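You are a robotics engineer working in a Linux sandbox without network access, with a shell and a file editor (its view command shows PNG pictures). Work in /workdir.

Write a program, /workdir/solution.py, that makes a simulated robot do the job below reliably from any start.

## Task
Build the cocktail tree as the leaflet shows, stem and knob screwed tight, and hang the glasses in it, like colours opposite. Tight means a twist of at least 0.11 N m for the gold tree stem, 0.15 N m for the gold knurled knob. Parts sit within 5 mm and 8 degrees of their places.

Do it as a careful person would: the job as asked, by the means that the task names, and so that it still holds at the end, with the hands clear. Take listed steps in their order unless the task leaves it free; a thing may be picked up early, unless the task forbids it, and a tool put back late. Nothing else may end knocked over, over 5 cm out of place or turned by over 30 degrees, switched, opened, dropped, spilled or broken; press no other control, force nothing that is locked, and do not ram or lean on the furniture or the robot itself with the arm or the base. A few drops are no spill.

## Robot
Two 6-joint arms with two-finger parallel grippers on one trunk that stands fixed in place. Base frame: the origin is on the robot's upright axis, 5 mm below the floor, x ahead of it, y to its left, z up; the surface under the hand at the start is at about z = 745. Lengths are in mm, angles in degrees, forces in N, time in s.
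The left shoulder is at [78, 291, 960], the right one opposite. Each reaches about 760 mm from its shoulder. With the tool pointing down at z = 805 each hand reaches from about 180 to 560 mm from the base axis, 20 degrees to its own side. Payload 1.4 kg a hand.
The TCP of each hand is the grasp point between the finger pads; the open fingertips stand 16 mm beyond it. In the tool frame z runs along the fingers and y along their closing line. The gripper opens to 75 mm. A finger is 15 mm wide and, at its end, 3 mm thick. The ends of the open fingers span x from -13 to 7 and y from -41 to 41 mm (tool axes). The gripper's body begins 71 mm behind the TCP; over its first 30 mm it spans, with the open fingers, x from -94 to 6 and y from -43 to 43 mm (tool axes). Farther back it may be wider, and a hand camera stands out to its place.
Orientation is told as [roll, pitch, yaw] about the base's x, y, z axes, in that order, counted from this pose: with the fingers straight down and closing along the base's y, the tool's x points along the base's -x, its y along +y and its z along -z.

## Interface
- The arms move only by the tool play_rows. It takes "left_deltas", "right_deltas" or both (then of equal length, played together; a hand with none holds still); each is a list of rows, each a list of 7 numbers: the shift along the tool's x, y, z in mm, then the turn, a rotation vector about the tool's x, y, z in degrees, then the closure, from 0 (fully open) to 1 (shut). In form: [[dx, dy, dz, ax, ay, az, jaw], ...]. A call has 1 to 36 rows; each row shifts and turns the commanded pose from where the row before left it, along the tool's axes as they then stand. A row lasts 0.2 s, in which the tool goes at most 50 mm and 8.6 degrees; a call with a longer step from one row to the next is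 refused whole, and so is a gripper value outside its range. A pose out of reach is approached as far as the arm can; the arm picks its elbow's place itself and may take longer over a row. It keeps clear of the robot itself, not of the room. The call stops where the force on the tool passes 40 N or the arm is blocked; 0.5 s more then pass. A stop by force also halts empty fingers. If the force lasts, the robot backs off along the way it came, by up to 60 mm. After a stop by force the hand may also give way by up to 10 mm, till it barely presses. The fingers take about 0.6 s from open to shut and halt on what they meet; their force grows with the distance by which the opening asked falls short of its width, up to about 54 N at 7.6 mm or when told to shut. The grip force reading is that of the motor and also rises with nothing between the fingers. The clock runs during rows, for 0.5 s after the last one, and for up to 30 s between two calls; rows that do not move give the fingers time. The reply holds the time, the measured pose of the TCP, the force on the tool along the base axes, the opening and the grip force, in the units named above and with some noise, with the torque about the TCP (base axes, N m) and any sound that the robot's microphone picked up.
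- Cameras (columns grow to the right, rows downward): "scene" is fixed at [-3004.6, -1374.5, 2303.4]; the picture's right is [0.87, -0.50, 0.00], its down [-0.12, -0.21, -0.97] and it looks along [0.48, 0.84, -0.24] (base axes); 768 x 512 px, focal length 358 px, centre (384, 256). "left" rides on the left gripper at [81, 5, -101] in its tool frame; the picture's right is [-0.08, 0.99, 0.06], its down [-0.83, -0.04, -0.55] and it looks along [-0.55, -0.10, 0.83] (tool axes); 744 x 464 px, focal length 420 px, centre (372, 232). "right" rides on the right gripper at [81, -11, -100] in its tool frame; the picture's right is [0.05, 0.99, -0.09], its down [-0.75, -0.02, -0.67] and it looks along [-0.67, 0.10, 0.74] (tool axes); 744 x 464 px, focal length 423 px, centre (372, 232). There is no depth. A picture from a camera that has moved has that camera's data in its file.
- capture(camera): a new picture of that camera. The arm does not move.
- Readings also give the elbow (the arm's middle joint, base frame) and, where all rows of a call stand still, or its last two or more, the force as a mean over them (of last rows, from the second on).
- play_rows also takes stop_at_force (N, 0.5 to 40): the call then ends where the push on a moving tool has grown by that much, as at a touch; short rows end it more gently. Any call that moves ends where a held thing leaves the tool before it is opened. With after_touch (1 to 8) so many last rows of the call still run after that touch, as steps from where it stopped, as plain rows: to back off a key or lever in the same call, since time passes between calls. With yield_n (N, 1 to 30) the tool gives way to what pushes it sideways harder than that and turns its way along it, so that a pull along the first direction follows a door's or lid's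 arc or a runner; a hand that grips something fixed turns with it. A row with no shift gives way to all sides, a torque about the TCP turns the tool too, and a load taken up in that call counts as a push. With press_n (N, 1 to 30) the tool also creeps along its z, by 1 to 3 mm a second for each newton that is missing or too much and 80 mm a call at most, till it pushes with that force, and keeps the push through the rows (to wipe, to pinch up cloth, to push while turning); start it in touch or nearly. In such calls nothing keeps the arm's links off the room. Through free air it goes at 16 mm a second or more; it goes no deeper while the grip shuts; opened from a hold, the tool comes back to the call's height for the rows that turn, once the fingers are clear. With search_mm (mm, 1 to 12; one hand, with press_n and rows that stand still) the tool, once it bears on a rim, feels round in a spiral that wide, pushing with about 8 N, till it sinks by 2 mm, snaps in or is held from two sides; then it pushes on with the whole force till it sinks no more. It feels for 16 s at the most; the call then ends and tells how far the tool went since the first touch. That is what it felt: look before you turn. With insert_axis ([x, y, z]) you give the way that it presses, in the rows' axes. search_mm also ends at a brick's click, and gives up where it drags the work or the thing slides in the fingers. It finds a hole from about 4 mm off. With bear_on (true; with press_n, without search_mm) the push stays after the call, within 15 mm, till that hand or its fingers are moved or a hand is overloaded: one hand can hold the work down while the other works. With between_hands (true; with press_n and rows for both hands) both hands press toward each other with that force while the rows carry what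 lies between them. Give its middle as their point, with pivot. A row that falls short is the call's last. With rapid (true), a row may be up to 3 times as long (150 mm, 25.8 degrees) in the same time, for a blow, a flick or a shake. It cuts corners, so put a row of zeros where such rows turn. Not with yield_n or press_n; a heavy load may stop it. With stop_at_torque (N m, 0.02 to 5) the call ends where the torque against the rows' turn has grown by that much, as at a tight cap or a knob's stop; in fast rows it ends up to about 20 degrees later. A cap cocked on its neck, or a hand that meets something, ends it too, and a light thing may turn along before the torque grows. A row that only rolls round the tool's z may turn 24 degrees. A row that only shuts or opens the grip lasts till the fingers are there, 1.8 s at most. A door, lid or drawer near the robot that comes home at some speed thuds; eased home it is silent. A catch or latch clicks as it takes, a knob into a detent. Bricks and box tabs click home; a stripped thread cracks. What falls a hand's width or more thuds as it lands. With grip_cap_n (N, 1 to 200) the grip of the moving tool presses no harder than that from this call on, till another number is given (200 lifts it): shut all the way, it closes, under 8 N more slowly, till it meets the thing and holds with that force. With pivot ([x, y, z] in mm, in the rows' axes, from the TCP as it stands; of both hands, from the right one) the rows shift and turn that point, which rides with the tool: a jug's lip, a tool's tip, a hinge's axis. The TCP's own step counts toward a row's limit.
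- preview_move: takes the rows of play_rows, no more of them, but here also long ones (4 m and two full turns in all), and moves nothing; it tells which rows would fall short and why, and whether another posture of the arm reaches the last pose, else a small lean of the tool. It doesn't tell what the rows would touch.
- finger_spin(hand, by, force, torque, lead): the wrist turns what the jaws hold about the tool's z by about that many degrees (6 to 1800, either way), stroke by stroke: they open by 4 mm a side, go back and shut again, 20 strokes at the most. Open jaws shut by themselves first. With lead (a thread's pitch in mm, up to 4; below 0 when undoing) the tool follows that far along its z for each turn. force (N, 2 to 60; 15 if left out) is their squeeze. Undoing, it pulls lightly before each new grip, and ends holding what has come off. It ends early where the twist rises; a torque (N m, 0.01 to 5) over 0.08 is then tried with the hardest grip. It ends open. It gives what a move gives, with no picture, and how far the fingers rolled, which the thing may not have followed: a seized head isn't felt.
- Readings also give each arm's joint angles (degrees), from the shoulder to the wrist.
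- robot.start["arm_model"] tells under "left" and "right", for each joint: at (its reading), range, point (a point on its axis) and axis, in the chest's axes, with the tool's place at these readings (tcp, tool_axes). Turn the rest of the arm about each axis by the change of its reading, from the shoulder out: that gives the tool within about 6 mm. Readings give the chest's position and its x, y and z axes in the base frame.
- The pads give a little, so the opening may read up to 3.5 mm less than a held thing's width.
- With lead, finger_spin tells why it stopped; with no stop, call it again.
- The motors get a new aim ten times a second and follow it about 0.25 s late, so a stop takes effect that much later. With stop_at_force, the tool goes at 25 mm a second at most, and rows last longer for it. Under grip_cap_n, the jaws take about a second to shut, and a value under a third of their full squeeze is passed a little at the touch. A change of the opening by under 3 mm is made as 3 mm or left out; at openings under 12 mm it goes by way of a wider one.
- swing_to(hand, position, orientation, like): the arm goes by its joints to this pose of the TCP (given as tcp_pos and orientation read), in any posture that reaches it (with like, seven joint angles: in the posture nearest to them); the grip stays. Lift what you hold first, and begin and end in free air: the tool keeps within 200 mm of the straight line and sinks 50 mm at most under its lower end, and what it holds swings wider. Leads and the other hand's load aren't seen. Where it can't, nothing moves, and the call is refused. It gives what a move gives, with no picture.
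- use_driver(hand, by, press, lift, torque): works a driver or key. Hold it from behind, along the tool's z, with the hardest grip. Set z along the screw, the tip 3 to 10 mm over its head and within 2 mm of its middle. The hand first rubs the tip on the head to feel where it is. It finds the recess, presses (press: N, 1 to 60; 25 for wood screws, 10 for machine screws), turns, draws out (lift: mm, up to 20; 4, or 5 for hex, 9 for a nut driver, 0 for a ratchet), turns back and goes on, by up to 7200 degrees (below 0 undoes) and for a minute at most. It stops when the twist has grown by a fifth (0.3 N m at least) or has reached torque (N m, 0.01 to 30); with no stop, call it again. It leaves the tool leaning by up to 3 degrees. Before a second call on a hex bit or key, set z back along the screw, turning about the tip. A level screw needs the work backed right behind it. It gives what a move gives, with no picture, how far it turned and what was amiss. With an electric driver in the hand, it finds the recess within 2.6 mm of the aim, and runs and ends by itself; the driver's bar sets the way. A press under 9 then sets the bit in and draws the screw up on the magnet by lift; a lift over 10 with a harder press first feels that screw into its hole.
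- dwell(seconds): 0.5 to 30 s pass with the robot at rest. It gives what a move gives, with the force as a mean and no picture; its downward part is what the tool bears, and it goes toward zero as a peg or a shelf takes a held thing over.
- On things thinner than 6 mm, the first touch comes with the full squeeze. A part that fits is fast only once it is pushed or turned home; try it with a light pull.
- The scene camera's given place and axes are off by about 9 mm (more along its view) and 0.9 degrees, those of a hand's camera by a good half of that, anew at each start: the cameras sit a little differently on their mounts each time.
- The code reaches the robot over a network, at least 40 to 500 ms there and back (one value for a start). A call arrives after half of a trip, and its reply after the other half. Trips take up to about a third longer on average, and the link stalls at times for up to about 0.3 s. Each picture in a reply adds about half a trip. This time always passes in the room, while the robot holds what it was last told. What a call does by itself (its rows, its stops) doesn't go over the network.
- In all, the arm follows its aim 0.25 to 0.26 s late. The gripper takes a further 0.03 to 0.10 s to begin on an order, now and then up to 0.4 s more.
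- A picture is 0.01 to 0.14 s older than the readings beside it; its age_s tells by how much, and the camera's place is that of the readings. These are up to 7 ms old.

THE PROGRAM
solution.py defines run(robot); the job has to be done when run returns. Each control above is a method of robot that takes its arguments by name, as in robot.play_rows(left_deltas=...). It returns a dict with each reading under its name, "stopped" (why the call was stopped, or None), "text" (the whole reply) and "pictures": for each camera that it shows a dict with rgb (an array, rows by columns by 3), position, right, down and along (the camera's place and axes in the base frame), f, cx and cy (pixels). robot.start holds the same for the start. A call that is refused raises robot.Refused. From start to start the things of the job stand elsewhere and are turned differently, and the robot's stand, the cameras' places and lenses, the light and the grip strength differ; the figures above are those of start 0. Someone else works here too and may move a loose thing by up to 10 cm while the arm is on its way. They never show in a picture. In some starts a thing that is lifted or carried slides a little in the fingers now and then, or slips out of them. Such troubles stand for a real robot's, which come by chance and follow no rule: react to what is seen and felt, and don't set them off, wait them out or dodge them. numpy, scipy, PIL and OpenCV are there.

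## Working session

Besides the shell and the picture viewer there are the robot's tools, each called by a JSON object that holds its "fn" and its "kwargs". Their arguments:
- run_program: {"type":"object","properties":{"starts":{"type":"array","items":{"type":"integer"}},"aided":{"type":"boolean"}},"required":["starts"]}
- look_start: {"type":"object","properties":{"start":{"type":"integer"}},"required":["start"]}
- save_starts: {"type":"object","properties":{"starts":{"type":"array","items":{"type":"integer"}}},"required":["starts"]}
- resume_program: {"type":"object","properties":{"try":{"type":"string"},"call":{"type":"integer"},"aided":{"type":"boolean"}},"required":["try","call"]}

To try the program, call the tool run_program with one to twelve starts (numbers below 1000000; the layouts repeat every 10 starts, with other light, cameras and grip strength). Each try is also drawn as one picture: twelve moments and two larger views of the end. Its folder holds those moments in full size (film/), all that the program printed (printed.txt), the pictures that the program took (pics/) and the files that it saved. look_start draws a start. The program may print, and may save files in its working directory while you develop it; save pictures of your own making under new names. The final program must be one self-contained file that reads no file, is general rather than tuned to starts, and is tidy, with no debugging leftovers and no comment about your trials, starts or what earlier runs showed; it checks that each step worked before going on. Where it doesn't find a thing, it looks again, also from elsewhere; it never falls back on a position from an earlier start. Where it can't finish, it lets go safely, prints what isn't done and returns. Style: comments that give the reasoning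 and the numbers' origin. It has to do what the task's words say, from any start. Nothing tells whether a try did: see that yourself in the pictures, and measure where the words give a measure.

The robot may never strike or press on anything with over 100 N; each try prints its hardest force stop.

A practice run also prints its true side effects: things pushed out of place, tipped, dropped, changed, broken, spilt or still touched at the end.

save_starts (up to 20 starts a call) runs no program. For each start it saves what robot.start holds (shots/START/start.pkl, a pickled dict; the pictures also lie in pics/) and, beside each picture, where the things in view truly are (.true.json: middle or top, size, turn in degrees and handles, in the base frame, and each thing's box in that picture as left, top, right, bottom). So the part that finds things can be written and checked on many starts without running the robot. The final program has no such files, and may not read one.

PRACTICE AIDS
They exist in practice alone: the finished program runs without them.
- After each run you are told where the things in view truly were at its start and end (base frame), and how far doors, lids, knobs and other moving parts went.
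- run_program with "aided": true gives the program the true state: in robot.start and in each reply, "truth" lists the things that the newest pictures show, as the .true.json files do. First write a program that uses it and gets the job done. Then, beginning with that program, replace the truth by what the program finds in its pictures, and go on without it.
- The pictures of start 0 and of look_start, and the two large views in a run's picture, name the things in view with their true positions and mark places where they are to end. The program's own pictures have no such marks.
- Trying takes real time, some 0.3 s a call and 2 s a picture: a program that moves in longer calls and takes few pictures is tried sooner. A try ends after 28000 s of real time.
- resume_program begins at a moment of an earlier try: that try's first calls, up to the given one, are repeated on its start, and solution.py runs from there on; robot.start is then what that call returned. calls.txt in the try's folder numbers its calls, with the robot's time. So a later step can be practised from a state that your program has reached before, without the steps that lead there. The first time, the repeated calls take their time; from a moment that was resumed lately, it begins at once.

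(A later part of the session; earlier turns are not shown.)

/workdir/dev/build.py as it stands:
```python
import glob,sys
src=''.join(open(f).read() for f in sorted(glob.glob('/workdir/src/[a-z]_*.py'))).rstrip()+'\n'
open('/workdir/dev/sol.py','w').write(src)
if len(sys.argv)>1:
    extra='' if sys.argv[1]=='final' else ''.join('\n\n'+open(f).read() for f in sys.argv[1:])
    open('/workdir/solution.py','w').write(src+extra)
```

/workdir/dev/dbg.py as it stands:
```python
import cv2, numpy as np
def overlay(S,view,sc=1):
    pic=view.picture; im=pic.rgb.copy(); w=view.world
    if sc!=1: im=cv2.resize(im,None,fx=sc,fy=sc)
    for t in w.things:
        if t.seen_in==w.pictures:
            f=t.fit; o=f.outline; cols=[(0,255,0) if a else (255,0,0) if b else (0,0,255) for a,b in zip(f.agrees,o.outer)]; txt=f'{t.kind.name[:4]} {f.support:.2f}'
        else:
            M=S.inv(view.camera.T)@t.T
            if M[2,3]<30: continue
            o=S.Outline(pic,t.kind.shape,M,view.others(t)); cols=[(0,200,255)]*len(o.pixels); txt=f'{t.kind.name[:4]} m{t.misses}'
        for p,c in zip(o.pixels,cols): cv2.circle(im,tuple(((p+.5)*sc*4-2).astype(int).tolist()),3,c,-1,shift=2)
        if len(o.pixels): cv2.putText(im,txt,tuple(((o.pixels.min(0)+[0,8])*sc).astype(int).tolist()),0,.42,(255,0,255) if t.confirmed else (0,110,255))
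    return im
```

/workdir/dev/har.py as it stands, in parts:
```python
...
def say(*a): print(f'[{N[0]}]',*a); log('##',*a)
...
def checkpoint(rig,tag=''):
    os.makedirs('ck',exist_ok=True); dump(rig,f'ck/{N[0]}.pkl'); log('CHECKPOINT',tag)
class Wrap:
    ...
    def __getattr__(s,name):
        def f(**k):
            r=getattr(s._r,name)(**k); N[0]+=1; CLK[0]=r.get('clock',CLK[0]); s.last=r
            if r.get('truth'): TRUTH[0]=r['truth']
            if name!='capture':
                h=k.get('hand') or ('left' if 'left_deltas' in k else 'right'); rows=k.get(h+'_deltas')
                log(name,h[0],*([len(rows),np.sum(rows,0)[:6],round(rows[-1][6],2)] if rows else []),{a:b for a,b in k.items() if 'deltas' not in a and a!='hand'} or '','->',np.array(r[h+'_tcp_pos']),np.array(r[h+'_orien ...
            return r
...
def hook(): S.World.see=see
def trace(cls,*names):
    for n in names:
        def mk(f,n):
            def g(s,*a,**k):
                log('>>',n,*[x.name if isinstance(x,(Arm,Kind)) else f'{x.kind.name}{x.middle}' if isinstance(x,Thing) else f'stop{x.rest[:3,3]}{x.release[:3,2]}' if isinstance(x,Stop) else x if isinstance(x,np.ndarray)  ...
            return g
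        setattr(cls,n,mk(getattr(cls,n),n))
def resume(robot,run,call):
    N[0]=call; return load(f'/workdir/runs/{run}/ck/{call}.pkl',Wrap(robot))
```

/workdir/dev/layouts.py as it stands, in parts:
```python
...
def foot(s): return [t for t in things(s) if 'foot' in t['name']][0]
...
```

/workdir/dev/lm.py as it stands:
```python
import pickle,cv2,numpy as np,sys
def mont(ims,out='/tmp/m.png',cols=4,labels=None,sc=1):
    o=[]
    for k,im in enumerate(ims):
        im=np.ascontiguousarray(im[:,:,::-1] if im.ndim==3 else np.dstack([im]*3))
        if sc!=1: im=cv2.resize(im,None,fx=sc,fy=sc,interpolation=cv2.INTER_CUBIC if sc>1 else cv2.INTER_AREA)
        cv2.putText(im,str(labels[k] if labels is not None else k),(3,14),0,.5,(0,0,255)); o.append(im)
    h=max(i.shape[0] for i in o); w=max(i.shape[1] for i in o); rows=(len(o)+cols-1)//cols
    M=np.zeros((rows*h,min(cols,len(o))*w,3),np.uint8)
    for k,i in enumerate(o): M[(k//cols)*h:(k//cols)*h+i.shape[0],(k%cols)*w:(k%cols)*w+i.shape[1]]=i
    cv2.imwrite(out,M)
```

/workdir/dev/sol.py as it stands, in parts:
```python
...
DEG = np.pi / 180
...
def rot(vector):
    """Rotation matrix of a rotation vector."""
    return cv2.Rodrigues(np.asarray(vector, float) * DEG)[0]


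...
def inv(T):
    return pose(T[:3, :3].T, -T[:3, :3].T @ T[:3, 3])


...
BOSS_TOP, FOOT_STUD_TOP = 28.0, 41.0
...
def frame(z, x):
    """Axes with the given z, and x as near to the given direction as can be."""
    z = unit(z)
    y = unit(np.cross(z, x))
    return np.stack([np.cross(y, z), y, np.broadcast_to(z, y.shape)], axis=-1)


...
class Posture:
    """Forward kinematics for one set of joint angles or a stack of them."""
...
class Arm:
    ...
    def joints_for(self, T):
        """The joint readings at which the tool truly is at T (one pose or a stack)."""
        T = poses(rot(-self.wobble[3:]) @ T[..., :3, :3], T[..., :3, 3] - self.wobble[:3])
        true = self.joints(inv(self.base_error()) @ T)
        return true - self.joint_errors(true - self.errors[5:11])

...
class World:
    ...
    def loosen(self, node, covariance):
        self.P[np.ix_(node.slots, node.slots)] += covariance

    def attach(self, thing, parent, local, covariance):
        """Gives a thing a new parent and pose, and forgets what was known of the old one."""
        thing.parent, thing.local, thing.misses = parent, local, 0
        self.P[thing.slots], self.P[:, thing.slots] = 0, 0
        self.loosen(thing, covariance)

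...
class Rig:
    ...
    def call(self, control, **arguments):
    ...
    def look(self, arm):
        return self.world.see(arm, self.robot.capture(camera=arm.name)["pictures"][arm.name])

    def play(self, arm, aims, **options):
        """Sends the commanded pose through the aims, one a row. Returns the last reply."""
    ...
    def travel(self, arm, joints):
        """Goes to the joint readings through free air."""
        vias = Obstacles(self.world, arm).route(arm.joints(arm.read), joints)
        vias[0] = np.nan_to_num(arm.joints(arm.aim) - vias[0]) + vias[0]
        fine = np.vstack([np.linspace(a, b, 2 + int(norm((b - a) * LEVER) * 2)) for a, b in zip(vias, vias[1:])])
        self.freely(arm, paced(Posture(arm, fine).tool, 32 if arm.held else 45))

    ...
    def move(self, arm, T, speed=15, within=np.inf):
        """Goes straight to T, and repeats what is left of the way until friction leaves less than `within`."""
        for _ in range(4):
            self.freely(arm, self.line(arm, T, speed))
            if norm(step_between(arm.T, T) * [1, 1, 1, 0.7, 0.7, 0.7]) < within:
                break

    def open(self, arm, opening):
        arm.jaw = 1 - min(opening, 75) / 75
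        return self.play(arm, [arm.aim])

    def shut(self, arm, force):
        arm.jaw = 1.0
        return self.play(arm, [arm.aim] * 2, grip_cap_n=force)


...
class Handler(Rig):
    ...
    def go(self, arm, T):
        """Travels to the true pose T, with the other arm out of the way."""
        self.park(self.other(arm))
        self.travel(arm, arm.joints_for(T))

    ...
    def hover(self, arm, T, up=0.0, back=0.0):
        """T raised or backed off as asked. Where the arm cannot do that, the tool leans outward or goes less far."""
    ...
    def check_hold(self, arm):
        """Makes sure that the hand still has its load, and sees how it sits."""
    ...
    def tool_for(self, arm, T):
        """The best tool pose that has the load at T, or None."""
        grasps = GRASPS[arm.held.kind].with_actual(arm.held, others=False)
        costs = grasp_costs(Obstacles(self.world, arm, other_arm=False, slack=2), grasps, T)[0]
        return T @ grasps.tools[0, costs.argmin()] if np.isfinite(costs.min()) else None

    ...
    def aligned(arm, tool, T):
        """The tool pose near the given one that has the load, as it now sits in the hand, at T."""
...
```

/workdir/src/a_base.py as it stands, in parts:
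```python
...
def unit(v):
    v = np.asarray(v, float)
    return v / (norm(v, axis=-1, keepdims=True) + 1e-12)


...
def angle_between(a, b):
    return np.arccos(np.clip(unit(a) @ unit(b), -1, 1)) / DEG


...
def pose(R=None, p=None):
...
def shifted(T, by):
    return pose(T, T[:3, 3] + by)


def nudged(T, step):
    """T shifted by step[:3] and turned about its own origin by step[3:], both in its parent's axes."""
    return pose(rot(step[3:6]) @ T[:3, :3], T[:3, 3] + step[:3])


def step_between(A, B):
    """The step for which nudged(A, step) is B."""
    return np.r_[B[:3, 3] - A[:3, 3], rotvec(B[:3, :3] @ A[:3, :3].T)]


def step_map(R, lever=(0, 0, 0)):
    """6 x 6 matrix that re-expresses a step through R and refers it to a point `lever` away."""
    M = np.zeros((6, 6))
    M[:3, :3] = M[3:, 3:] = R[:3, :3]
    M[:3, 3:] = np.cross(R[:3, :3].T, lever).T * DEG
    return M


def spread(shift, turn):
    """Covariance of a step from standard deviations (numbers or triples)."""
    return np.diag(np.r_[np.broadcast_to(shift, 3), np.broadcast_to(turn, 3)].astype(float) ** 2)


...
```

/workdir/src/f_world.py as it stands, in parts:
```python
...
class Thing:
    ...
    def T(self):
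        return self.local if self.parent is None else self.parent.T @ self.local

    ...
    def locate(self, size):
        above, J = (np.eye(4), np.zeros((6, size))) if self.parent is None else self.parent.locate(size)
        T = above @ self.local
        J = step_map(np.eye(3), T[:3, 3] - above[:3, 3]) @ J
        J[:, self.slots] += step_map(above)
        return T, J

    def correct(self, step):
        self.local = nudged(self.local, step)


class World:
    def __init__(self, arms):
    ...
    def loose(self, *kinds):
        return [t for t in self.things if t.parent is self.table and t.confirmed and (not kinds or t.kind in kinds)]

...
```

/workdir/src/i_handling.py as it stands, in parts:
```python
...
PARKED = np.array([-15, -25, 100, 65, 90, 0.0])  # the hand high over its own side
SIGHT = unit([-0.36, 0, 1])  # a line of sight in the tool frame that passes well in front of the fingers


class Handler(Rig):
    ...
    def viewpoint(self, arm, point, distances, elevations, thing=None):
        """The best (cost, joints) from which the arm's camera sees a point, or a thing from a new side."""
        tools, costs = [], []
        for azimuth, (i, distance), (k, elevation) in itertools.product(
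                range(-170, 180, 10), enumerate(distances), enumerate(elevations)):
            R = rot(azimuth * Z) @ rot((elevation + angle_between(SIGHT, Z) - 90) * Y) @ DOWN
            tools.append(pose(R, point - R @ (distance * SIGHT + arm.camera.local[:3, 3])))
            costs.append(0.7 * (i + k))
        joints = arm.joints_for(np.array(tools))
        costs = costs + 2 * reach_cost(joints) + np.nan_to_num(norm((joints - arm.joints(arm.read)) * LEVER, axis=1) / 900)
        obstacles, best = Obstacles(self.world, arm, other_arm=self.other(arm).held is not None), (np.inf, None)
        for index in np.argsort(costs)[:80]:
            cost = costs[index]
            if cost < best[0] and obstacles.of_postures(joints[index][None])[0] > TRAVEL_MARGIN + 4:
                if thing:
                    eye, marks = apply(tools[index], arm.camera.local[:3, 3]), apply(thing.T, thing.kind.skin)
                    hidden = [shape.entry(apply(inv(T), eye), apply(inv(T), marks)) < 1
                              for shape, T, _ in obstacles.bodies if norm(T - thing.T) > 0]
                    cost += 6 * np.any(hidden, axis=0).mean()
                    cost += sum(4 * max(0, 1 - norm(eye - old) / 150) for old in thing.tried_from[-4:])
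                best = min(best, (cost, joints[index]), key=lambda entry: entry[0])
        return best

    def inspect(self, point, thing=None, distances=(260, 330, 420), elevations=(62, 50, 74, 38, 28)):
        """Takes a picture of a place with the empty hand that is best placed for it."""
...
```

```bash
cd /workdir; cut -c1-200 runs/011_start6/dev.txt | sed -n '18,200p'
```

```text
[11 29] play_rows r 18 [ 169.4 -147.9 -168.    43.1  -20.4  106.5] 0.85  -> [ 302.2 -362.4 1107.7] [  0.4 -39.7 -14.6] F [ 0.5  1.5 -0.8] w 11.4 0.1  {"right joints allow a turn about the tool's z of"
[12 31] play_rows l 7 [  0.2  85.8 154.3  -8.6  30.3 -24.8] 0.85  -> [328.3 465.2 968.9] [-2.  -9.1 41.2] F [-0.4 -0.3  0. ] w 11.3 0.1  {"left joints allow a turn about the tool's z of": [130.0, -110
[13 31] PIC 7 l 1.3s 4 NEW rest[384.9 550.2 740. ]; NEW bran[327.9 594.5 760.7]; NEW bran[459.2 733.7 745.3]
[13 31] >> inspect [384.9 550.2 740. ] branch rest[384.9 550.2 740. ]
[14 34] play_rows l 5 [-58.8  23.6 101.   -0.3  -0.6   0. ] 0.85  -> [370.5 527.8 878.7] [-1.9 -9.5 41.5] F [-0.6 -0.3  0.7] w 11.3 0.0  {"left joints allow a turn about the tool's z of": [120.0, -110
[15 34] PIC 8 l 0.2s 4 rest[-5.7 -3.2  6.7 -0.1  0.1  0.5] s0.93/0.49; bran[-4.8 -0.6  2.  -1.8 -1.5 -0.4] s0.89/0.75
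[15 34] ## True
[15 34] CHECKPOINT 
[15 34] ## [457.6 274.3 744.7]
[15 34] >> approach left foot[457.6 274.3 765.2] 
[16 39] play_rows l 17 [-133.4 -213.1   46.8    9.3    5.8  113.3] 0.4  -> [463.4 271.5 841.7] [  0.5  -2.9 -72.1] F [ 1.3 -2.1  0.2] w 45.3 0.1  {"left joints allow a turn about the tool's z of": [50
[17 39] PIC 9 l 0.2s 4 knob[ 0.4  0.7 -0.   2.4 -5.9 -0.2] s0.98/0.42; stem[ 0.6  0.6 -0.   4.1 -7.2  0.2] s0.97/0.19
[18 40] play_rows l 2 [ 0.8 -2.9 28.8  0.8  0.2  4.1] 0.71  -> [459.  269.5 813.4] [ -0.2  -2.4 -76. ] F [-0.2 -1.1  2. ] w 22.3 0.1  {"left joints allow a turn about the tool's z of": [50.0, -190.0],
[19 42] play_rows l 3 [ 0.1  2.  22.5 -0.2 -0.2  0.4] 0.71  -> [460.9 269.  791. ] [  0.1  -2.6 -76.5] F [-0.4 -0.5  0.2] w 22.3 0.2  {"left joints allow a turn about the tool's z of": [50.0, -190.0],
[20 42] PIC 10 l 0.1s 2 foot[-0.  -0.1  0.   0.   0.1 -6.4] s0.46/0.25
[21 44] play_rows l 2 [0. 0. 0. 0. 0. 0.] 1.0 {'grip_cap_n': 200} -> [460.3 269.  790.8] [ -0.2  -2.6 -76.7] F [0.1 0.1 0.4] w 7.0 60.0  {"left joints allow a turn about the tool's z of": [50.0, -190.
[21 44] ## stud 7.0
[22 45] play_rows l 4 [  4.3 -19.3  -0.1   0.   -0.    0. ] 1.0  -> [458.4 268.5 791.6] [  2.6  -3.7 -77.1] F [ 9.5 -0.8  0.4] w 7.3 59.6  {"left joints allow a turn about the tool's z of": [50.0, -19
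[22 45] ## [455.6 275.4 791.8] [ 9.5 -0.8  0.4] 7.3 None
[23 47] play_rows l 4 [  4.3 -19.3  -0.1   0.   -0.    0. ] 1.0  -> [456.3 268.1 792. ] [  6.3  -4.7 -77.6] F [10.2 -1.1 -0.3] w 7.9 59.5  {"left joints allow a turn about the tool's z of": [50.0, -19
[23 47] ## [453.  275.1 792. ] [10.2 -1.1 -0.3] 7.9 None
[24 48] play_rows l 4 [  4.3 -19.3  -0.1   0.   -0.    0. ] 1.0  -> [447.5 265.7 792.8] [  8.7  -5.4 -78.8] F [11.   0.3  0.3] w 8.1 59.8  {"left joints allow a turn about the tool's z of": [50.0, -19
[24 48] ## [443.8 272.9 792.6] [11.   0.3  0.3] 8.1 None
[25 49] play_rows l 1 [0. 0. 0. 0. 0. 0.] 0.71  -> [439.9 266.4 793.3] [  7.5  -5.2 -78.8] F [ 5.3  0.6 -2.1] w 22.5 2.3  {"left joints allow a turn about the tool's z of": [50.0, -190.0], 'head pan, 
[26 51] play_rows l 4 [  0.1  -5.  -37.4   0.    0.   -0. ] 0.71  -> [396.7 271.7 824.6] [ -0.3  -1.9 -77. ] F [-4.7  2.  -0.8] w 22.1 0.0  {"left joints allow a turn about the tool's z of": [50.0, -1
[27 51] PIC 11 l 0.2s 4 knob[-0.   0.1 -0.  -4.8 12.   0.2] s0.97/0.97; foot[45.5 -2.4  0.  -0.  -0.   1.6] s0.59/0.31
[27 51] ## [448.7 271.7 745.7]
[27 51] CHECKPOINT 
[27 51] >> pick left stem[264.6 281.  763.3] 
[27 51] >> approach left stem[264.6 281.  763.3] 
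[28 58] play_rows l 29 [  76.1  -34.4    4.2   20.3    4.2 -200.7] 0.4  -> [279.6 296.1 817.2] [ 16.9  30.9 128.5] F [0.4 1.2 2.1] w 45.1 0.0  {"left joints allow a turn about the tool's z of": [220.0
[29 58] PIC 12 l 0.1s 1 
[30 60] play_rows l 2 [-0.9  1.1 27.9 -0.8  0.6  0.1] 0.52  -> [278.3 282.3 793.3] [ 17.8  31.5 128.9] F [-0.5  0.   1.2] w 36.1 0.0  {"left joints allow a turn about the tool's z of": [220.0, -20.0],
[31 61] play_rows l 1 [ 2.7 -0.5  0.5 -0.   0.   0.1] 0.52  -> [279.6 279.4 793.6] [ 18.2  31.5 129.1] F [-0.4  0.6  0.1] w 36.1 0.0  {"left joints allow a turn about the tool's z of": [220.0, -20.0],
[32 62] play_rows l 3 [-0.6 -0.2 20.8  0.1  0.1  0.3] 0.52  -> [283.5 269.2 777.9] [ 17.5  31.7 128.3] F [-1.3  1.8  1.2] w 36.1 0.1  {"left joints allow a turn about the tool's z of": [230.0, -20.0],
[33 63] play_rows l 1 [-1.2  2.5  1.9 -0.1  0.1 -0.4] 0.52  -> [280.3 267.1 776.2] [ 17.9  31.9 128.7] F [ 0.5 -0.2  1.1] w 36.1 0.1  {"left joints allow a turn about the tool's z of": [230.0, -20.0],
[34 64] play_rows l 2 [0. 0. 0. 0. 0. 0.] 1.0 {'grip_cap_n': 200} -> [280.6 265.8 777.6] [ 18.4  32.3 129.1] F [0.4 0.8 3.3] w 22.3 60.0  {"left joints allow a turn about the tool's z of": [230.0, -20
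[35 66] play_rows l 4 [ 16.    7.9 -23.9  -0.   -0.   -0. ] 1.0  -> [279.3 266.3 801.9] [ 17.9  31.6 128.7] F [ 0.4  0.  -2.1] w 22.3 59.8  {"left joints allow a turn about the tool's z of": [230.0, -
[36 66] PIC 13 l 0.1s 1 HELD stem[-0.6 -0.4  0.6  0.2  1.  -0.2] s0.90/0.29
[36 66] >> put_down left stop[280.  -60.  745.1][0. 0. 1.] 
[37 74] play_rows l 36 [  44.1 -152.5  218.3   41.8   18.9  226.6] 1.0  -> [282.9 -53.8 838. ] [  -0.6  -62.5 -119.2] F [-0.5  0.8  0.4] w 22.1 60.5  {"left joints allow a turn about the tool's z of":
[38 74] PIC 14 l 0.1s 1 HELD stem[-1.   0.1  1.4 -0.1 -2.1 -0.1] s0.83/0.24
[39 76] play_rows l 2 [14.   1.2 12.2  0.2  0.8  1. ] 1.0  -> [281.3 -60.4 821.5] [   1.3  -61.9 -121.6] F [1.9 0.7 0.1] w 22.1 60.0  {"left joints allow a turn about the tool's z of": [50.0, -190.0],
[40 77] play_rows l 1 [ 1.8 -0.5 -0.7 -0.   0.3 -0. ] 1.0  -> [282.3 -59.2 821. ] [   1.6  -61.9 -121.8] F [-0.2  0.4 -0.5] w 22.1 59.9  {"left joints allow a turn about the tool's z of": [50.0, -190.
[41 78] play_rows l 3 [ 7.2 -0.9  3.9  0.1  0.3 -0.1] 1.0  -> [281.8 -58.3 816.7] [   1.3  -61.4 -121.7] F [-0.9  0.6 -0.6] w 22.0 60.2  {"left joints allow a turn about the tool's z of": [40.0, -190.
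[42 79] play_rows l 1 [0. 0. 0. 0. 0. 0.] 0.52  -> [281.7 -59.3 817.4] [   2.   -61.9 -122.6] F [0.3 0.1 0.2] w 36.0 0.0  {"left joints allow a turn about the tool's z of": [40.0, -190.0], 'head pan, 
[43 81] play_rows l 4 [ -1.1   0.9 -38.1  -0.4   0.1  -0.1] 0.52  -> [297.2 -32.8 832.9] [   2.2  -62.  -122.6] F [ 0.9 -0.6 -0.4] w 36.0 0.0  {"left joints allow a turn about the tool's z of": [40.0,
[44 81] PIC 15 l 0.2s 1 
[44 81] >> pick left stem[281.9 -58.  823.8] 
[44 81] >> approach left stem[281.9 -58.  823.8] 
[45 89] play_rows l 33 [ 222.7  100.1 -228.5  -86.6   61.5 -135.4] 0.33  -> [282.2 -65.5 926.4] [-1.6  4.1 45.8] F [ 0.9 -0.9  1.9] w 50.0 0.0  {"left joints allow a turn about the tool's z of": [220.
[46 89] PIC 16 l 0.2s 6 
[47 90] play_rows l 2 [ 2.6  3.2 29.6 -0.8 -0.2 -0.7] 0.33  -> [276.2 -66.8 898.1] [-0.6  3.8 46.3] F [ 2.9 -2.1  2. ] w 50.0 0.0  {"left joints allow a turn about the tool's z of": [220.0, -10.0], 'h
[48 92] play_rows l 3 [-1.9 -0.6 23.   0.3  0.1 -0.2] 0.33  -> [275.9 -67.3 875.1] [-0.7  3.8 46.3] F [-0.5  1.5  1.7] w 50.0 0.0  {"left joints allow a turn about the tool's z of": [220.0, -10.0], 'h
[49 94] play_rows l 2 [0. 0. 0. 0. 0. 0.] 1.0 {'grip_cap_n': 200} -> [276.7 -66.9 875. ] [-0.7  3.9 46.7] F [-0.4  0.   0.5] w 34.8 59.9  {"left joints allow a turn about the tool's z of": [220.0, -10
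[50 95] play_rows l 4 [  1.5  -0.  -29.6  -0.1  -0.   -0. ] 1.0  -> [274.2 -63.8 892.6] [ 0.9  3.6 46.7] F [ 3.7 -4.5 -2.3] w 34.8 60.1  {"left joints allow a turn about the tool's z of": [220.0, -10.
[51 95] PIC 17 l 0.4s 6 HELD stem[-0.5 -1.3 -0.7  0.6 -0.2  0. ] s0.78/0.66
[51 95] CHECKPOINT 
[51 95] ## have stem
```

View /workdir/runs/011_start6/film.png

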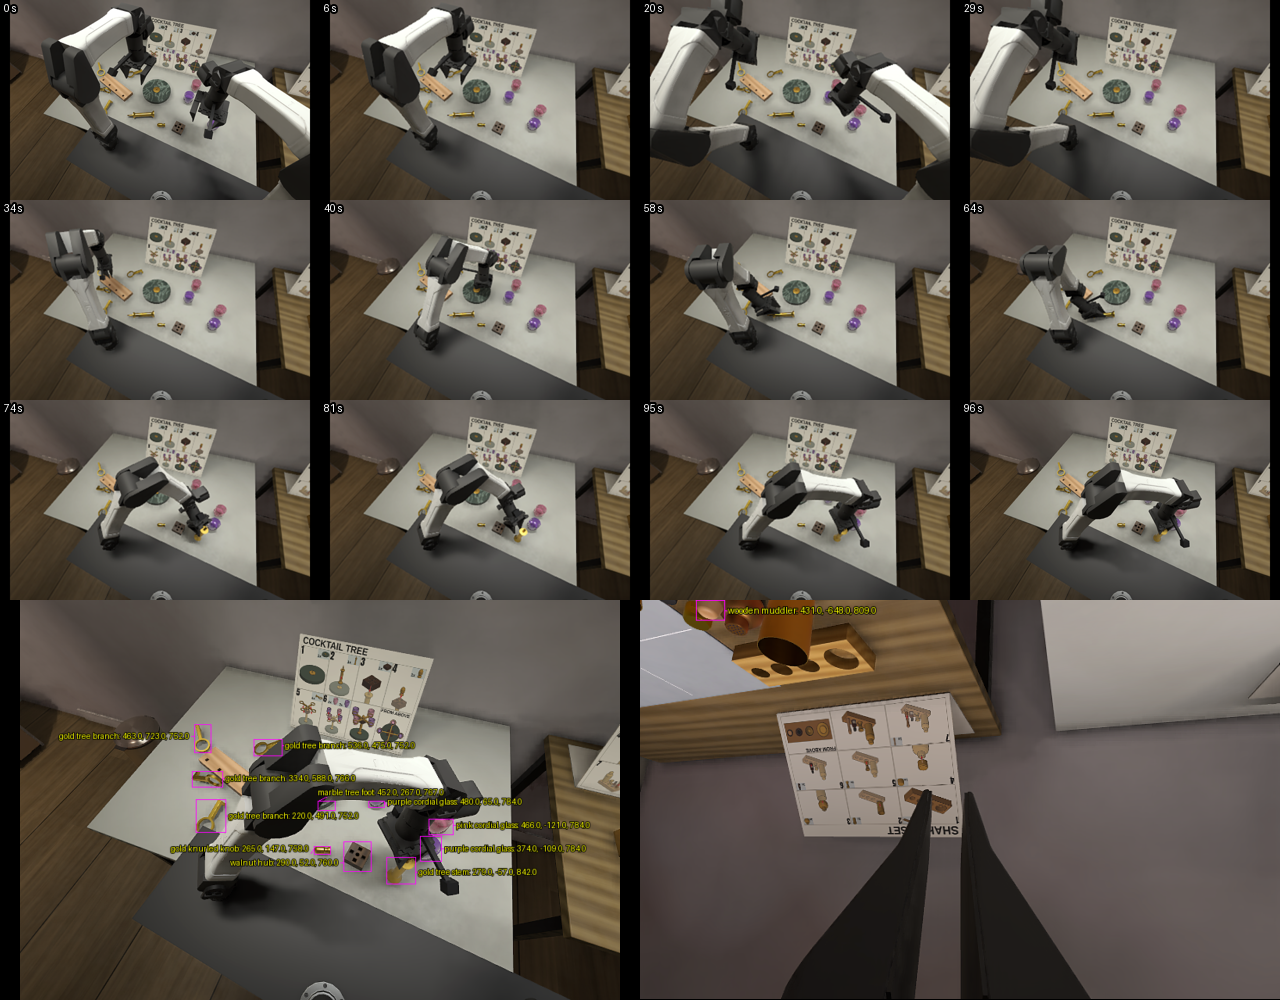

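```bash
cd /workdir; python3 - <<'E'
p='/workdir/src/f_world.py'; s=open(p).read()
s=s.replace('''    def correct(self, step):
        self.local = nudged(self.local, step)
''','''    def correct(self, step):
        if self.kind and self.kind.shape.is_round:  # nothing can be known of a turn about its own axis
            step = step - np.r_[0, 0, 0, self.local[:3, 2] * (self.local[:3, 2] @ step[3:])]
        self.local = nudged(self.local, step)
''')
s=s.replace('''        J[:, self.slots] += step_map(above)
''','''        own = step_map(above)
        if self.kind and self.kind.shape.is_round:
            own[3:] -= np.outer(T[:3, 2], T[:3, 2] @ own[3:])
        J[:, self.slots] += own
''')
open(p,'w').write(s)
p='/workdir/dev/har.py'; s=open(p).read()
i=s.index("{a:b for a,b in r.items() if not a.startswith(('left_'"); j=s.index("\n",i)
s=s[:i]+"*[l for l in r['text'].split('\\n') if not l.startswith(('left','right','chest','head','clock','truth'))])"+s[j:]
open(p,'w').write(s)
E
cat > solution.py <<'E'
import sys; sys.path.insert(0,'/workdir/dev')
from har import *
hook(); trace(Handler,'pick','put_down','inspect','approach')
def tr(name): return [(t['centre'],t['yaw'],t['tilt']) for t in TRUTH[0] if name in t['name']]
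def run(robot):
    H=resume(robot,'011_start6',51); w=H.world
    try:
        L,R=H.arms; foot=w.loose(FOOT)[0]; stem=L.held
        goal=lambda:foot.T@pose(p=Z*BOSS_TOP)
        rel=lambda:np.r_[(inv(goal())@stem.T)[:3,3],(inv(goal())@stem.T)[:2,2]/DEG]
        tool=H.tool_for(L,goal()); H.go(L,H.hover(L,tool,up=25)); H.check_hold(L); say(rel())
        tool=H.aligned(L,tool,goal()); H.move(L,shifted(tool,16*Z),8,within=1); H.check_hold(L); say(rel())
        tool=H.aligned(L,tool,goal()); H.move(L,shifted(tool,15*Z),8,within=.7); say(rel()); checkpoint(H)
        for i in range(4):
            H.play(L,[shifted(L.aim,-Z*3*k) for k in(1,2)]); say(rel(),L.force)
        H.check_hold(L); say(rel(),tr('tree stem'),tr('foot')); checkpoint(H)
        for i in range(3):
            r=H.call('finger_spin',hand='left',by=360,force=15,torque=.16,lead=1.25); L.aim=L.read
            say(rel(),L.force,L.opening,[l for l in r['text'].split('\n') if not l.startswith(('left','right','chest','head','clock','truth'))],r['stopped'])
            H.robot.capture(camera='left'); say(tr('tree stem'),tr('foot'))
    except Exception: traceback.print_exc(file=sys.stdout)
E
cd dev; python3 build.py
```

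```text
(no output)
```

{"fn": "resume_program", "kwargs": {"try": "011_start6", "call": 51, "aided": true}}

```text
start 6: the program ran to its end; ended at 282 s after 20 calls; force stops 0; side effects: none; picture: runs/012_start6/film.png
truly, at the start (base frame, mm): marble tree foot middle [462.0, 269.0, 767.0], turned -70.0 degrees; walnut hub middle [290.0, 52.0, 760.0], turned -5.0 degrees; gold tree branch middle [334.0, 588.0, 766.0], turned -81.0 degrees; purple cordial glass middle [374.0, -109.0, 784.0], turned -23.0 degrees; gold tree branch middle [463.0, 723.0, 752.0], turned -135.0 degrees; pink cordial glass middle [584.0, 53.0, 784.0], turned -58.0 degrees; gold tree branch middle [536.0, 475.0, 752.0], turned 129.0 degrees; purple cordial glass middle [480.0, 65.0, 784.0], turned 163.0 degrees; gold tree branch middle [220.0, 491.0, 752.0], turned 180.0 degrees; pink cordial glass middle [466.0, -121.0, 784.0], turned -35.0 degrees; gold tree stem middle [270.0, 278.0, 765.0], turned 118.0 degrees; gold knurled knob middle [265.0, 147.0, 758.0], turned -67.0 degrees; beech branch rest middle [380.0, 531.0, 759.0], turned -105.0 degrees
truly, at the end (base frame, mm): marble tree foot middle [452.0, 267.0, 767.0], turned -71.0 degrees; walnut hub middle [290.0, 52.0, 760.0], turned -5.0 degrees; purple cordial glass middle [374.0, -109.0, 784.0], turned -23.0 degrees; pink cordial glass middle [584.0, 53.0, 784.0], turned -58.0 degrees; gold tree branch middle [536.0, 475.0, 752.0], turned 129.0 degrees; purple cordial glass middle [480.0, 65.0, 784.0], turned 163.0 degrees; pink cordial glass middle [466.0, -121.0, 784.0], turned -35.0 degrees; gold tree stem middle [452.0, 267.0, 860.0], turned -111.0 degrees; gold knurled knob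 middle [265.0, 147.0, 758.0], turned -67.0 degrees; beech branch rest middle [380.0, 531.0, 759.0], turned -105.0 degrees; leaflet middle [773.0, 263.0, 879.0], turned -85.0 degrees; wooden muddler middle [431.0, -648.0, 809.0], turned -84.0 degrees
[53] [-5.6  2.4 20.1  2.2 -1.3]
[56] [-0.9 -0.4 14.4  0.2  0.2]
[60] [ 0.1 -0.4 16.1  0.1 -0. ]
[61] [-0.9 -0.3 10.5  0.1  0. ] [ 0.8  0.9 -0.7]
[62] [-1.  -0.6  5.3  0.2 -0. ] [-0.4 -0.2  0.2]
[63] [-0.9  0.2  5.1  0.2 -0. ] [ 2.  -0.4  5. ]
[64] [-0.4 -0.8  4.9 -0.2 -0. ] [4.2 0.2 8.8]
[65] [ 0.2 -0.6  4.9 -0.4  0.5] [([452.0, 267.0, 860.0], -64.0, 0)] [([452.0, 267.0, 767.0], -71.0, 0)]
[66] [ 3.2 -2.4  0.4 -2.9 -1.2] [-0.5  0.   0.6] 35.4 ['fingers rolled: 53.0', 'strokes: 4', 'stopped: the arm has no room for the strokes'] the arm has no room for the strokes
[67] [([452.0, 267.0, 860.0], -114.0, 0)] [([452.0, 267.0, 767.0], -71.0, 0)]
[68] [  1.9  -2.7 -18.5  -2.2  -2. ] [1.2 0.2 0.6] 75.0 ['fingers rolled: 3.0', 'strokes: 3'] None
[69] [([452.0, 267.0, 860.0], -114.0, 0)] [([452.0, 267.0, 767.0], -71.0, 0)]
[70] [  1.6  -6.5 -36.8  -2.5  -2. ] [-0.1 -0.2  0.6] 75.0 ['fingers rolled: 3.0', 'strokes: 3'] None
[71] [([452.0, 267.0, 860.0], -111.0, 0)] [([452.0, 267.0, 767.0], -71.0, 0)]
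```

```bash
cd /workdir; cut -c1-260 runs/012_start6/dev.txt | grep -v '##'; cat > dev/ov.py <<'E'
import sys,glob,cv2
from lm import mont
r=glob.glob(f'/workdir/runs/{sys.argv[1]}*')[0] if '_' not in sys.argv[1] else '/workdir/runs/'+sys.argv[1]; idx=sys.argv[2:]
n=len(idx); mont([cv2.imread(f'{r}/ov/{i}.jpg')[...,::-1] for i in idx],cols=3 if n>4 else 2,labels=idx,sc=.66 if n>4 else 1)
E
cd dev; python3 ov.py 012 18 20
```

```text
[52 100] play_rows l 19 [-131.6  260.9  -39.4   12.4   -1.8   99.9] 1.0  -> [449.5 268.6 917.8] [ -1.2  -2.2 -51.9] F [-3.   0.3 -2.4] w 34.7 59.4 
[53 100] PIC 18 l 0.2s 6 HELD stem[ 5.5 -0.1  1.2  0.   2.6  0. ] s0.83/0.67; bran[-3.9  1.5 -0.4 -0.  -0.   0.3] unseen
[54 102] play_rows l 1 [-0.4  1.1  3.8 -0.6 -2.5  0.4] 1.0  -> [450.8 268.7 910.8] [ -0.8  -3.8 -52.4] F [ 0.9 -0.3 -0.1] w 34.7 59.8 
[55 103] play_rows l 1 [-0.2 -0.1 -3.3 -0.3 -0.9 -0.1] 1.0  -> [450.2 268.8 913.3] [ -0.7  -4.8 -52.2] F [-1.7 -0.1 -2.9] w 34.7 59.5 
[56 103] PIC 19 l 0.2s 6 HELD stem[ 0.  -0.   0.4  0.   0.   0. ] s0.87/0.70
[57 104] play_rows l 1 [-0.3  0.3 -0.6 -0.2  0.   0.1] 1.0  -> [450.2 269.2 913.7] [ -0.3  -5.  -52.3] F [-4.6 -0.3 -2.7] w 34.7 59.8 
[58 105] play_rows l 1 [-0.7  0.4 -0.3  0.1  0.2  0. ] 1.0  -> [450.9 268.9 914.9] [ -0.2  -5.1 -52.4] F [-0.5  0.4 -2.6] w 34.7 59.7 
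[59 106] play_rows l 1 [ 0.  -0.   0.8  0.2  0.3 -0.1] 1.0  -> [451.6 268.4 916.8] [ -0.1  -5.1 -52.4] F [-0.3 -0.2 -1.5] w 34.7 59.6 
[60 107] play_rows l 1 [ 1.  -0.3  2.7  0.3  0.3 -0.1] 1.0  -> [451.2 268.4 915.1] [ -0.4  -4.7 -52.4] F [-0.1  0.2 -1.5] w 34.7 59.5 
[60 107] CHECKPOINT 
[61 108] play_rows l 2 [0.5 0.  6.  0.  0.  0. ] 1.0  -> [450.4 268.7 909.5] [ -0.5  -4.7 -52.4] F [ 0.8  0.9 -0.7] w 34.7 58.9 
[62 109] play_rows l 2 [0.5 0.  6.  0.  0.  0. ] 1.0  -> [450.4 268.2 904.4] [ -0.5  -4.6 -52.4] F [-0.4 -0.2  0.2] w 34.7 59.2 
[63 110] play_rows l 2 [0.5 0.  6.  0.  0.  0. ] 1.0  -> [450.6 269.  904.2] [ -0.5  -4.6 -52.4] F [ 2.  -0.4  5. ] w 34.7 59.3 
[64 111] play_rows l 2 [0.5 0.  6.  0.  0.  0. ] 1.0  -> [450.2 268.1 904. ] [ -0.2  -4.9 -52.5] F [4.2 0.2 8.8] w 34.7 59.8 
[65 111] PIC 20 l 0.2s 6 HELD stem[-0.8 -0.4  0.2  0.2 -0.4 -0. ] s0.85/0.69
[65 111] CHECKPOINT 
[66 143] finger_spin l {'by': 360, 'force': 15, 'torque': 0.16, 'lead': 1.25} -> [450.3 264.3 899.1] [   4.5   -1.2 -127.3] F [-0.5  0.   0.6] w 35.4 11.9 STOP the arm has no room for the strokes fingers rolled: 53.0 strokes: 4 stopped: the arm has no room for
[68 209] finger_spin l {'by': 360, 'force': 15, 'torque': 0.16, 'lead': 1.25} -> [450.  262.4 880.3] [   3.5   -0.9 -127.9] F [1.2 0.2 0.6] w 75.0 0.0  fingers rolled: 3.0 strokes: 3
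[70 282] finger_spin l {'by': 360, 'force': 15, 'torque': 0.16, 'lead': 1.25} -> [448.6 258.7 862.1] [   3.7   -0.8 -128.3] F [-0.1 -0.2  0.6] w 75.0 0.1  fingers rolled: 3.0 strokes: 3
```

View /tmp/m.png

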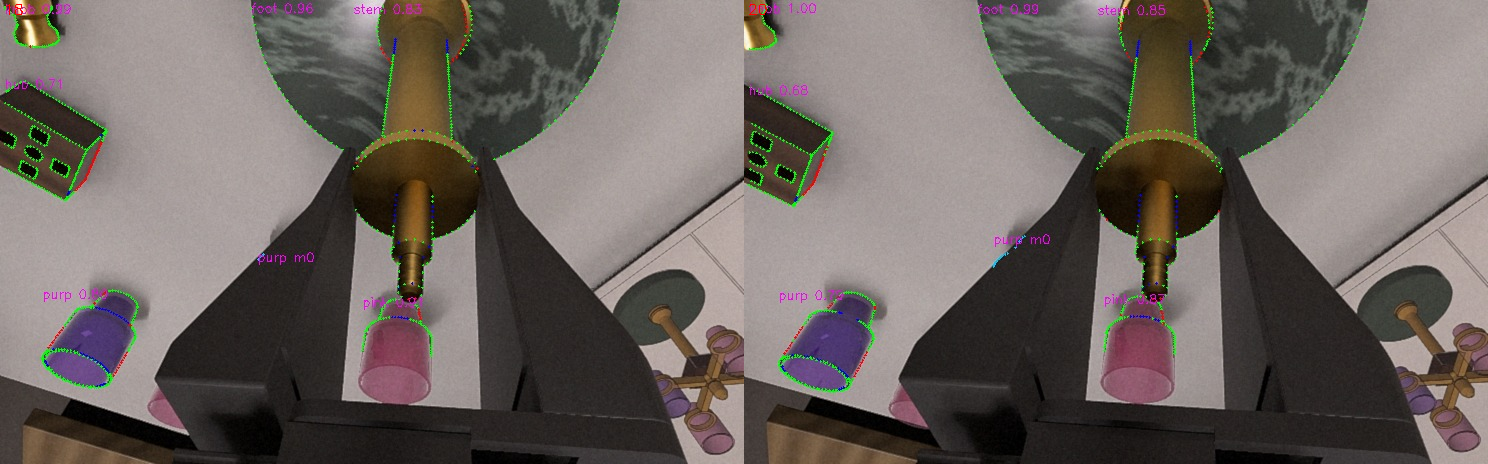

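```bash
cd /workdir; cat >> dev/har.py <<'E'
def tr(name): return [(*[int(x) for x in t['centre']],int(t['yaw']),t['tilt']) for t in TRUTH[0] if name in t['name']]
def extra(r): return [l for l in r['text'].split('\n') if not l.startswith(('left','right','chest','head','clock','truth'))]
E
cat > solution.py <<'E'
import sys; sys.path.insert(0,'/workdir/dev')
from har import *
hook(); trace(Handler,'pick','put_down','inspect','approach')
def run(robot):
    H=resume(robot,'012_start6',60); w=H.world
    try:
        L,R=H.arms; foot=w.loose(FOOT)[0]; stem=L.held
        goal=lambda:foot.T@pose(p=Z*BOSS_TOP)
        rel=lambda:np.r_[(inv(goal())@L.T@pose(p=[-1,0,4]))[:3,3],(inv(goal())@L.T)[:2,2]/DEG]
        H.play(L,[shifted(L.aim,-Z*3*k) for k in range(1,7)]); say(rel(),L.force)
        H.open(L,48); say(rel(),L.force); L.held=None; w.attach(stem,foot,pose(p=Z*(BOSS_TOP+5)),spread((.3,.3,2),.3))
        out=unit((goal()[:3,3]-L.base)*[1,1,0])
        def tool(roll,z,lean=2):
            Rm=rot(lean*np.cross(out,Z))@rot(roll*Z)@frame(-Z,-out)
            return pose(Rm,goal()[:3,3]+Z*z-Rm@[-1,0,4])
        def arc(a,b,z,step):
            T=Posture(L,L.joints_for(np.array([tool(r,z) for r in np.linspace(a,b,2+int(abs(a-b)/step))[1:]]))).tool
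            return [nudged(t,bias) for t in T]
        roll=np.arctan2(np.cross(-out,L.T[:3,0])[2],-out@L.T[:3,0])/DEG
        bias=step_between(L.read,L.aim); say('bias',bias,L.joints_for(np.array([tool(r,124) for r in(-90,0,90)])))
        bias[:]=0; z=124
        for i in range(10):
            r=H.play(L,arc(roll,90,z,15),rapid=True); a=rel()
            H.shut(L,15)
            r=H.play(L,arc(90,-90,z-3,7.5),stop_at_torque=.3); b=rel(); roll=np.arctan2(np.cross(-out,L.T[:3,0])[2],-out@L.T[:3,0])/DEG
            H.robot.capture(camera='left'); say(a[:3],b[:3],int(roll),L.force,r['left_ft_torque'][2],extra(r),tr('tree stem'),tr('foot')[0][3])
            if r['stopped']: checkpoint(H)
            H.open(L,48); z-=.6
    except Exception: traceback.print_exc(file=sys.stdout)
E
```

```text
(no output)
```

{"fn": "resume_program", "kwargs": {"try": "012_start6", "call": 60, "aided": true}}

```text
start 6: the program ran to its end; ended at 252 s after 52 calls; force stops 0; side effects: none; picture: runs/013_start6/film.png
truly, at the start (base frame, mm): marble tree foot middle [462.0, 269.0, 767.0], turned -70.0 degrees; walnut hub middle [290.0, 52.0, 760.0], turned -5.0 degrees; gold tree branch middle [334.0, 588.0, 766.0], turned -81.0 degrees; purple cordial glass middle [374.0, -109.0, 784.0], turned -23.0 degrees; gold tree branch middle [463.0, 723.0, 752.0], turned -135.0 degrees; pink cordial glass middle [584.0, 53.0, 784.0], turned -58.0 degrees; gold tree branch middle [536.0, 475.0, 752.0], turned 129.0 degrees; purple cordial glass middle [480.0, 65.0, 784.0], turned 163.0 degrees; gold tree branch middle [220.0, 491.0, 752.0], turned 180.0 degrees; pink cordial glass middle [466.0, -121.0, 784.0], turned -35.0 degrees; gold tree stem middle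 [270.0, 278.0, 765.0], turned 118.0 degrees; gold knurled knob middle [265.0, 147.0, 758.0], turned -67.0 degrees; beech branch rest middle [380.0, 531.0, 759.0], turned -105.0 degrees
truly, at the end (base frame, mm): marble tree foot middle [452.0, 267.0, 767.0], turned -71.0 degrees; walnut hub middle [290.0, 52.0, 760.0], turned -5.0 degrees; purple cordial glass middle [374.0, -109.0, 784.0], turned -23.0 degrees; pink cordial glass middle [584.0, 53.0, 784.0], turned -58.0 degrees; gold tree branch middle [536.0, 475.0, 752.0], turned 129.0 degrees; purple cordial glass middle [480.0, 65.0, 784.0], turned 163.0 degrees; pink cordial glass middle [466.0, -121.0, 784.0], turned -35.0 degrees; gold tree stem middle [503.0, 141.0, 774.0], turned 55.0 degrees; gold knurled knob middle [265.0, 147.0, 758.0], turned -67.0 degrees; beech branch rest middle [380.0, 531.0, 759.0], turned -105.0 degrees; leaflet middle [773.0, 263.0, 879.0], turned -85.0 degrees; wooden muddler middle [431.0, -648.0, 809.0], turned -84.0 degrees
[61] [ -1.8   0.6 129.    2.3  -1.3] [ 2.6 -1.4  7.2]
[62] [ -3.2   0.6 125.3   2.2  -1.3] [ 0.  -0.8  1.5]
[62] bias [ 3.1 -0.4 -5.5  0.1 -0.2  0.1] [[ 10.1  26.3  89.4  61.4  87.8 -83.3]
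 [  3.7  35.5  74.6  66.8  87.7   0.4]
 [ -2.6  26.4  89.2  61.4  87.6  84.2]]
[66] [ -0.4  -1.5 122.1] [ -0.1   0.8 120.1] -89 [ 3.1  0.1 -0.2] 0.03 [] [(503, 141, 774, 55, 103)] -71
[71] [  0.2  -2.  121.8] [ -0.6   0.8 118.1] -89 [ 0.1 -0.6 -1.2] 0.02 [] [(503, 141, 774, 55, 103)] -71
[76] [ -0.1  -0.3 121. ] [  0.2   0.6 118.3] -89 [ 4.6 -1.1  0.6] 0.06 [] [(503, 141, 774, 55, 103)] -71
[81] [ -0.6  -0.7 121.5] [ -0.3   1.1 117.9] -89 [ 1.9  0.2 -0.3] 0.04 [] [(503, 141, 774, 55, 103)] -71
[86] [ -0.9  -0.5 119.8] [ -0.5   0.6 117.9] -89 [ 4.9 -0.1  0.8] 0.05 [] [(503, 141, 774, 55, 103)] -71
[91] [  0.   -0.8 119.8] [  0.2   1.3 116.9] -90 [ 7.1 -1.2  1.1] 0.05 [] [(503, 141, 774, 55, 103)] -71
[96] [ -0.4  -0.2 119.1] [  0.2   0.6 116. ] -89 [ 1.4 -0.5 -0.5] 0.03 [] [(503, 141, 774, 55, 103)] -71
[101] [ -0.9  -0.7 118.7] [ -0.6   1.2 115. ] -89 [-1.6  1.4 -1. ] 0.03 [] [(503, 141, 774, 55, 103)] -71
[106] [ -0.1  -1.1 117.8] [ -0.1   1.1 114.5] -89 [2.6 0.4 1.1] 0.05 [] [(503, 141, 774, 55, 103)] -71
[111] [ -0.1  -1.3 117. ] [  0.    0.6 114.9] -90 [-0.5 -0.1 -0.3] 0.05 [] [(503, 141, 774, 55, 103)] -71
```

```bash
cd /workdir; cut -c1-200 runs/013_start6/dev.txt | grep -v '##' | head -8; ls runs/013_start6/film | head -20; python3 - <<'E'
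import cv2,glob
f=sorted(glob.glob('/workdir/runs/013_start6/film/*.png'))
im=cv2.imread('/workdir/runs/013_start6/film.png'); cv2.imwrite('/tmp/m.png',im[:600])
E
```

```text
[61 109] play_rows l 6 [ 1.5  0.  17.9  0.   0.   0. ] 1.0  -> [450.  268.8 907.9] [ -0.3  -4.8 -52.3] F [ 2.6 -1.4  7.2] w 34.8 59.7 
[62 110] play_rows l 1 [0. 0. 0. 0. 0. 0.] 0.36  -> [448.6 269.  904.2] [ -0.4  -4.7 -52.3] F [ 0.  -0.8  1.5] w 47.8 0.1 
 [  3.7  35.5  74.6  66.8  87.7   0.4]
 [ -2.6  26.4  89.2  61.4  87.6  84.2]]
[63 113] play_rows l 10 [  -3.4   -2.8   -7.3   -1.     0.5 -139. ] 0.36 {'rapid': True} -> [453.9 265.9 904.3] [-3.   2.1 86.2] F [ 1.9 -0.2 -1. ] w 47.8 0.0 
[64 116] play_rows l 2 [0. 0. 0. 0. 0. 0.] 1.0 {'grip_cap_n': 15} -> [454.7 266.6 905.3] [-3.1  2.1 86.6] F [ 1.2 -0.8  0.3] w 0.0 0.1 
[65 122] play_rows l 25 [  2.5   3.4   6.5   0.4   0.4 180.2] 1.0 {'stop_at_torque': 0.3} -> [452.1 269.1 898.6] [  2.3  -2.3 -93.3] F [ 3.1  0.1 -0.2] w 0.0 0.1 
[67 124] play_rows l 1 [0. 0. 0. 0. 0. 0.] 0.36  -> [451.  269.5 899.4] [  2.4  -2.3 -93.4] F [-1.3  0.1 -0.7] w 47.7 0.1 
00_95s.png
01_100s.png
02_113s.png
03_122s.png
04_138s.png
05_151s.png
06_170s.png
07_179s.png
08_208s.png
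09_222s.png
10_250s.png
11_252s.png
```

View /tmp/m.png

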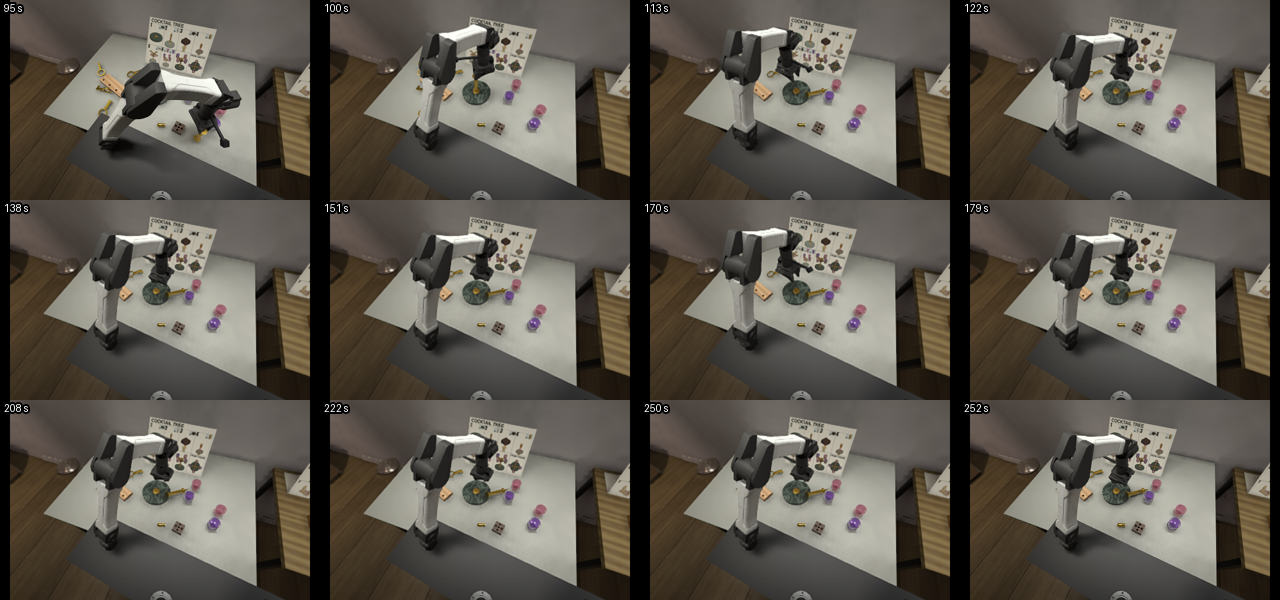

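```bash
cd /workdir; python3 - <<'E'
p='/workdir/src/i_handling.py'; s=open(p).read()
s=s.replace('''SIGHT = unit([-0.36, 0, 1])  # a line of sight in the tool frame that passes well in front of the fingers
''','')
s=s.replace('''        tools, costs = [], []
        for azimuth''','''        # The clear part of the picture lies between its top edge, 29 degrees from its middle, and the fingertips.
        slant = (angle_between(arm.camera.local[:3, 2], Z) - 29 + 36) / 2
        sight, tools, costs = rot(-slant * Y) @ Z, [], []
        for azimuth''').replace("angle_between(SIGHT, Z)","slant").replace("SIGHT","sight")
open(p,'w').write(s)
E
cat > solution.py <<'E'
import sys; sys.path.insert(0,'/workdir/dev')
from har import *
hook(); trace(Handler,'pick','put_down','inspect','approach')
def run(robot):
    H=resume(robot,'012_start6',60); w=H.world
    try:
        L,R=H.arms; foot=w.loose(FOOT)[0]; stem=L.held
        goal=lambda:foot.T@pose(p=Z*BOSS_TOP)
        rel=lambda:np.r_[(inv(goal())@stem.T)[:3,3],(inv(goal())@stem.T)[:2,2]/DEG]
        tip=lambda:(inv(goal())@L.T@pose(p=[-1,0,4]))[:3,3]
        out=unit((goal()[:3,3]-L.base)*[1,1,0])
        def tool(roll,z,lean=2):
            Rm=rot(lean*np.cross(out,Z))@rot(roll*Z)@frame(-Z,-out)
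            return pose(Rm,goal()[:3,3]+Z*z-Rm@[-1,0,4])
        def rows(Ts):
            T=Posture(L,L.joints_for(np.array(Ts))).tool; return [nudged(t,bias) for t in T]
        arc=lambda a,b,z,step:rows([tool(r,z) for r in np.linspace(a,b,2+int(abs(a-b)/step))[1:]])
        getroll=lambda:np.arctan2(np.cross(-out,L.T[:3,0])[2],-out@L.T[:3,0])/DEG
        say(rel()); H.inspect(goal()[:3,3]+Z*20,None,(220,260,300),(20,26,32)); say(rel())
        t=H.aligned(L,tool(80,123),goal()); H.travel(L,L.joints_for(shifted(t,20*Z))); H.check_hold(L); say(rel()); H.look(R); say(rel())
        t=H.aligned(L,t,goal()); H.move(L,shifted(t,12*Z),within=1); say(rel()); H.look(R); say(rel())
        H.play(L,[shifted(L.aim,-Z*3*k) for k in range(1,6)]); say(rel(),L.force); H.look(R); say(rel()); checkpoint(H)
        bias=step_between(L.read,L.aim); G=goal(); T0=L.T
        H.play(L,rows([G@pose(rot(-a*Z))@inv(G)@T0 for a in range(7,150,7)])); H.look(R); say(rel(),L.force,tr('tree stem'))
        H.open(L,48); L.held=None; w.attach(stem,foot,pose(p=Z*(BOSS_TOP+5)),spread((.3,.3,2),.3))
        bias[:]=0; z=124
        for i in range(9):
            r=H.play(L,arc(getroll(),90,z,15),rapid=True); a=tip()
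            H.shut(L,15)
            if L.opening<20: break
            r=H.play(L,arc(90,-90,z,7.5),stop_at_torque=.3); b=tip()
            w.loosen(stem,spread((0,0,2),0)); H.look(R); say(b,int(getroll()),L.force,r['left_ft_torque'][2],extra(r),tr('tree stem'),tr('foot')[0][3],rel()[2].round(1))
            if r['stopped']: checkpoint(H)
            H.open(L,48); z=119+rel()[2]
    except Exception: traceback.print_exc(file=sys.stdout)
E
cd dev; python3 build.py
```

```text
(no output)
```

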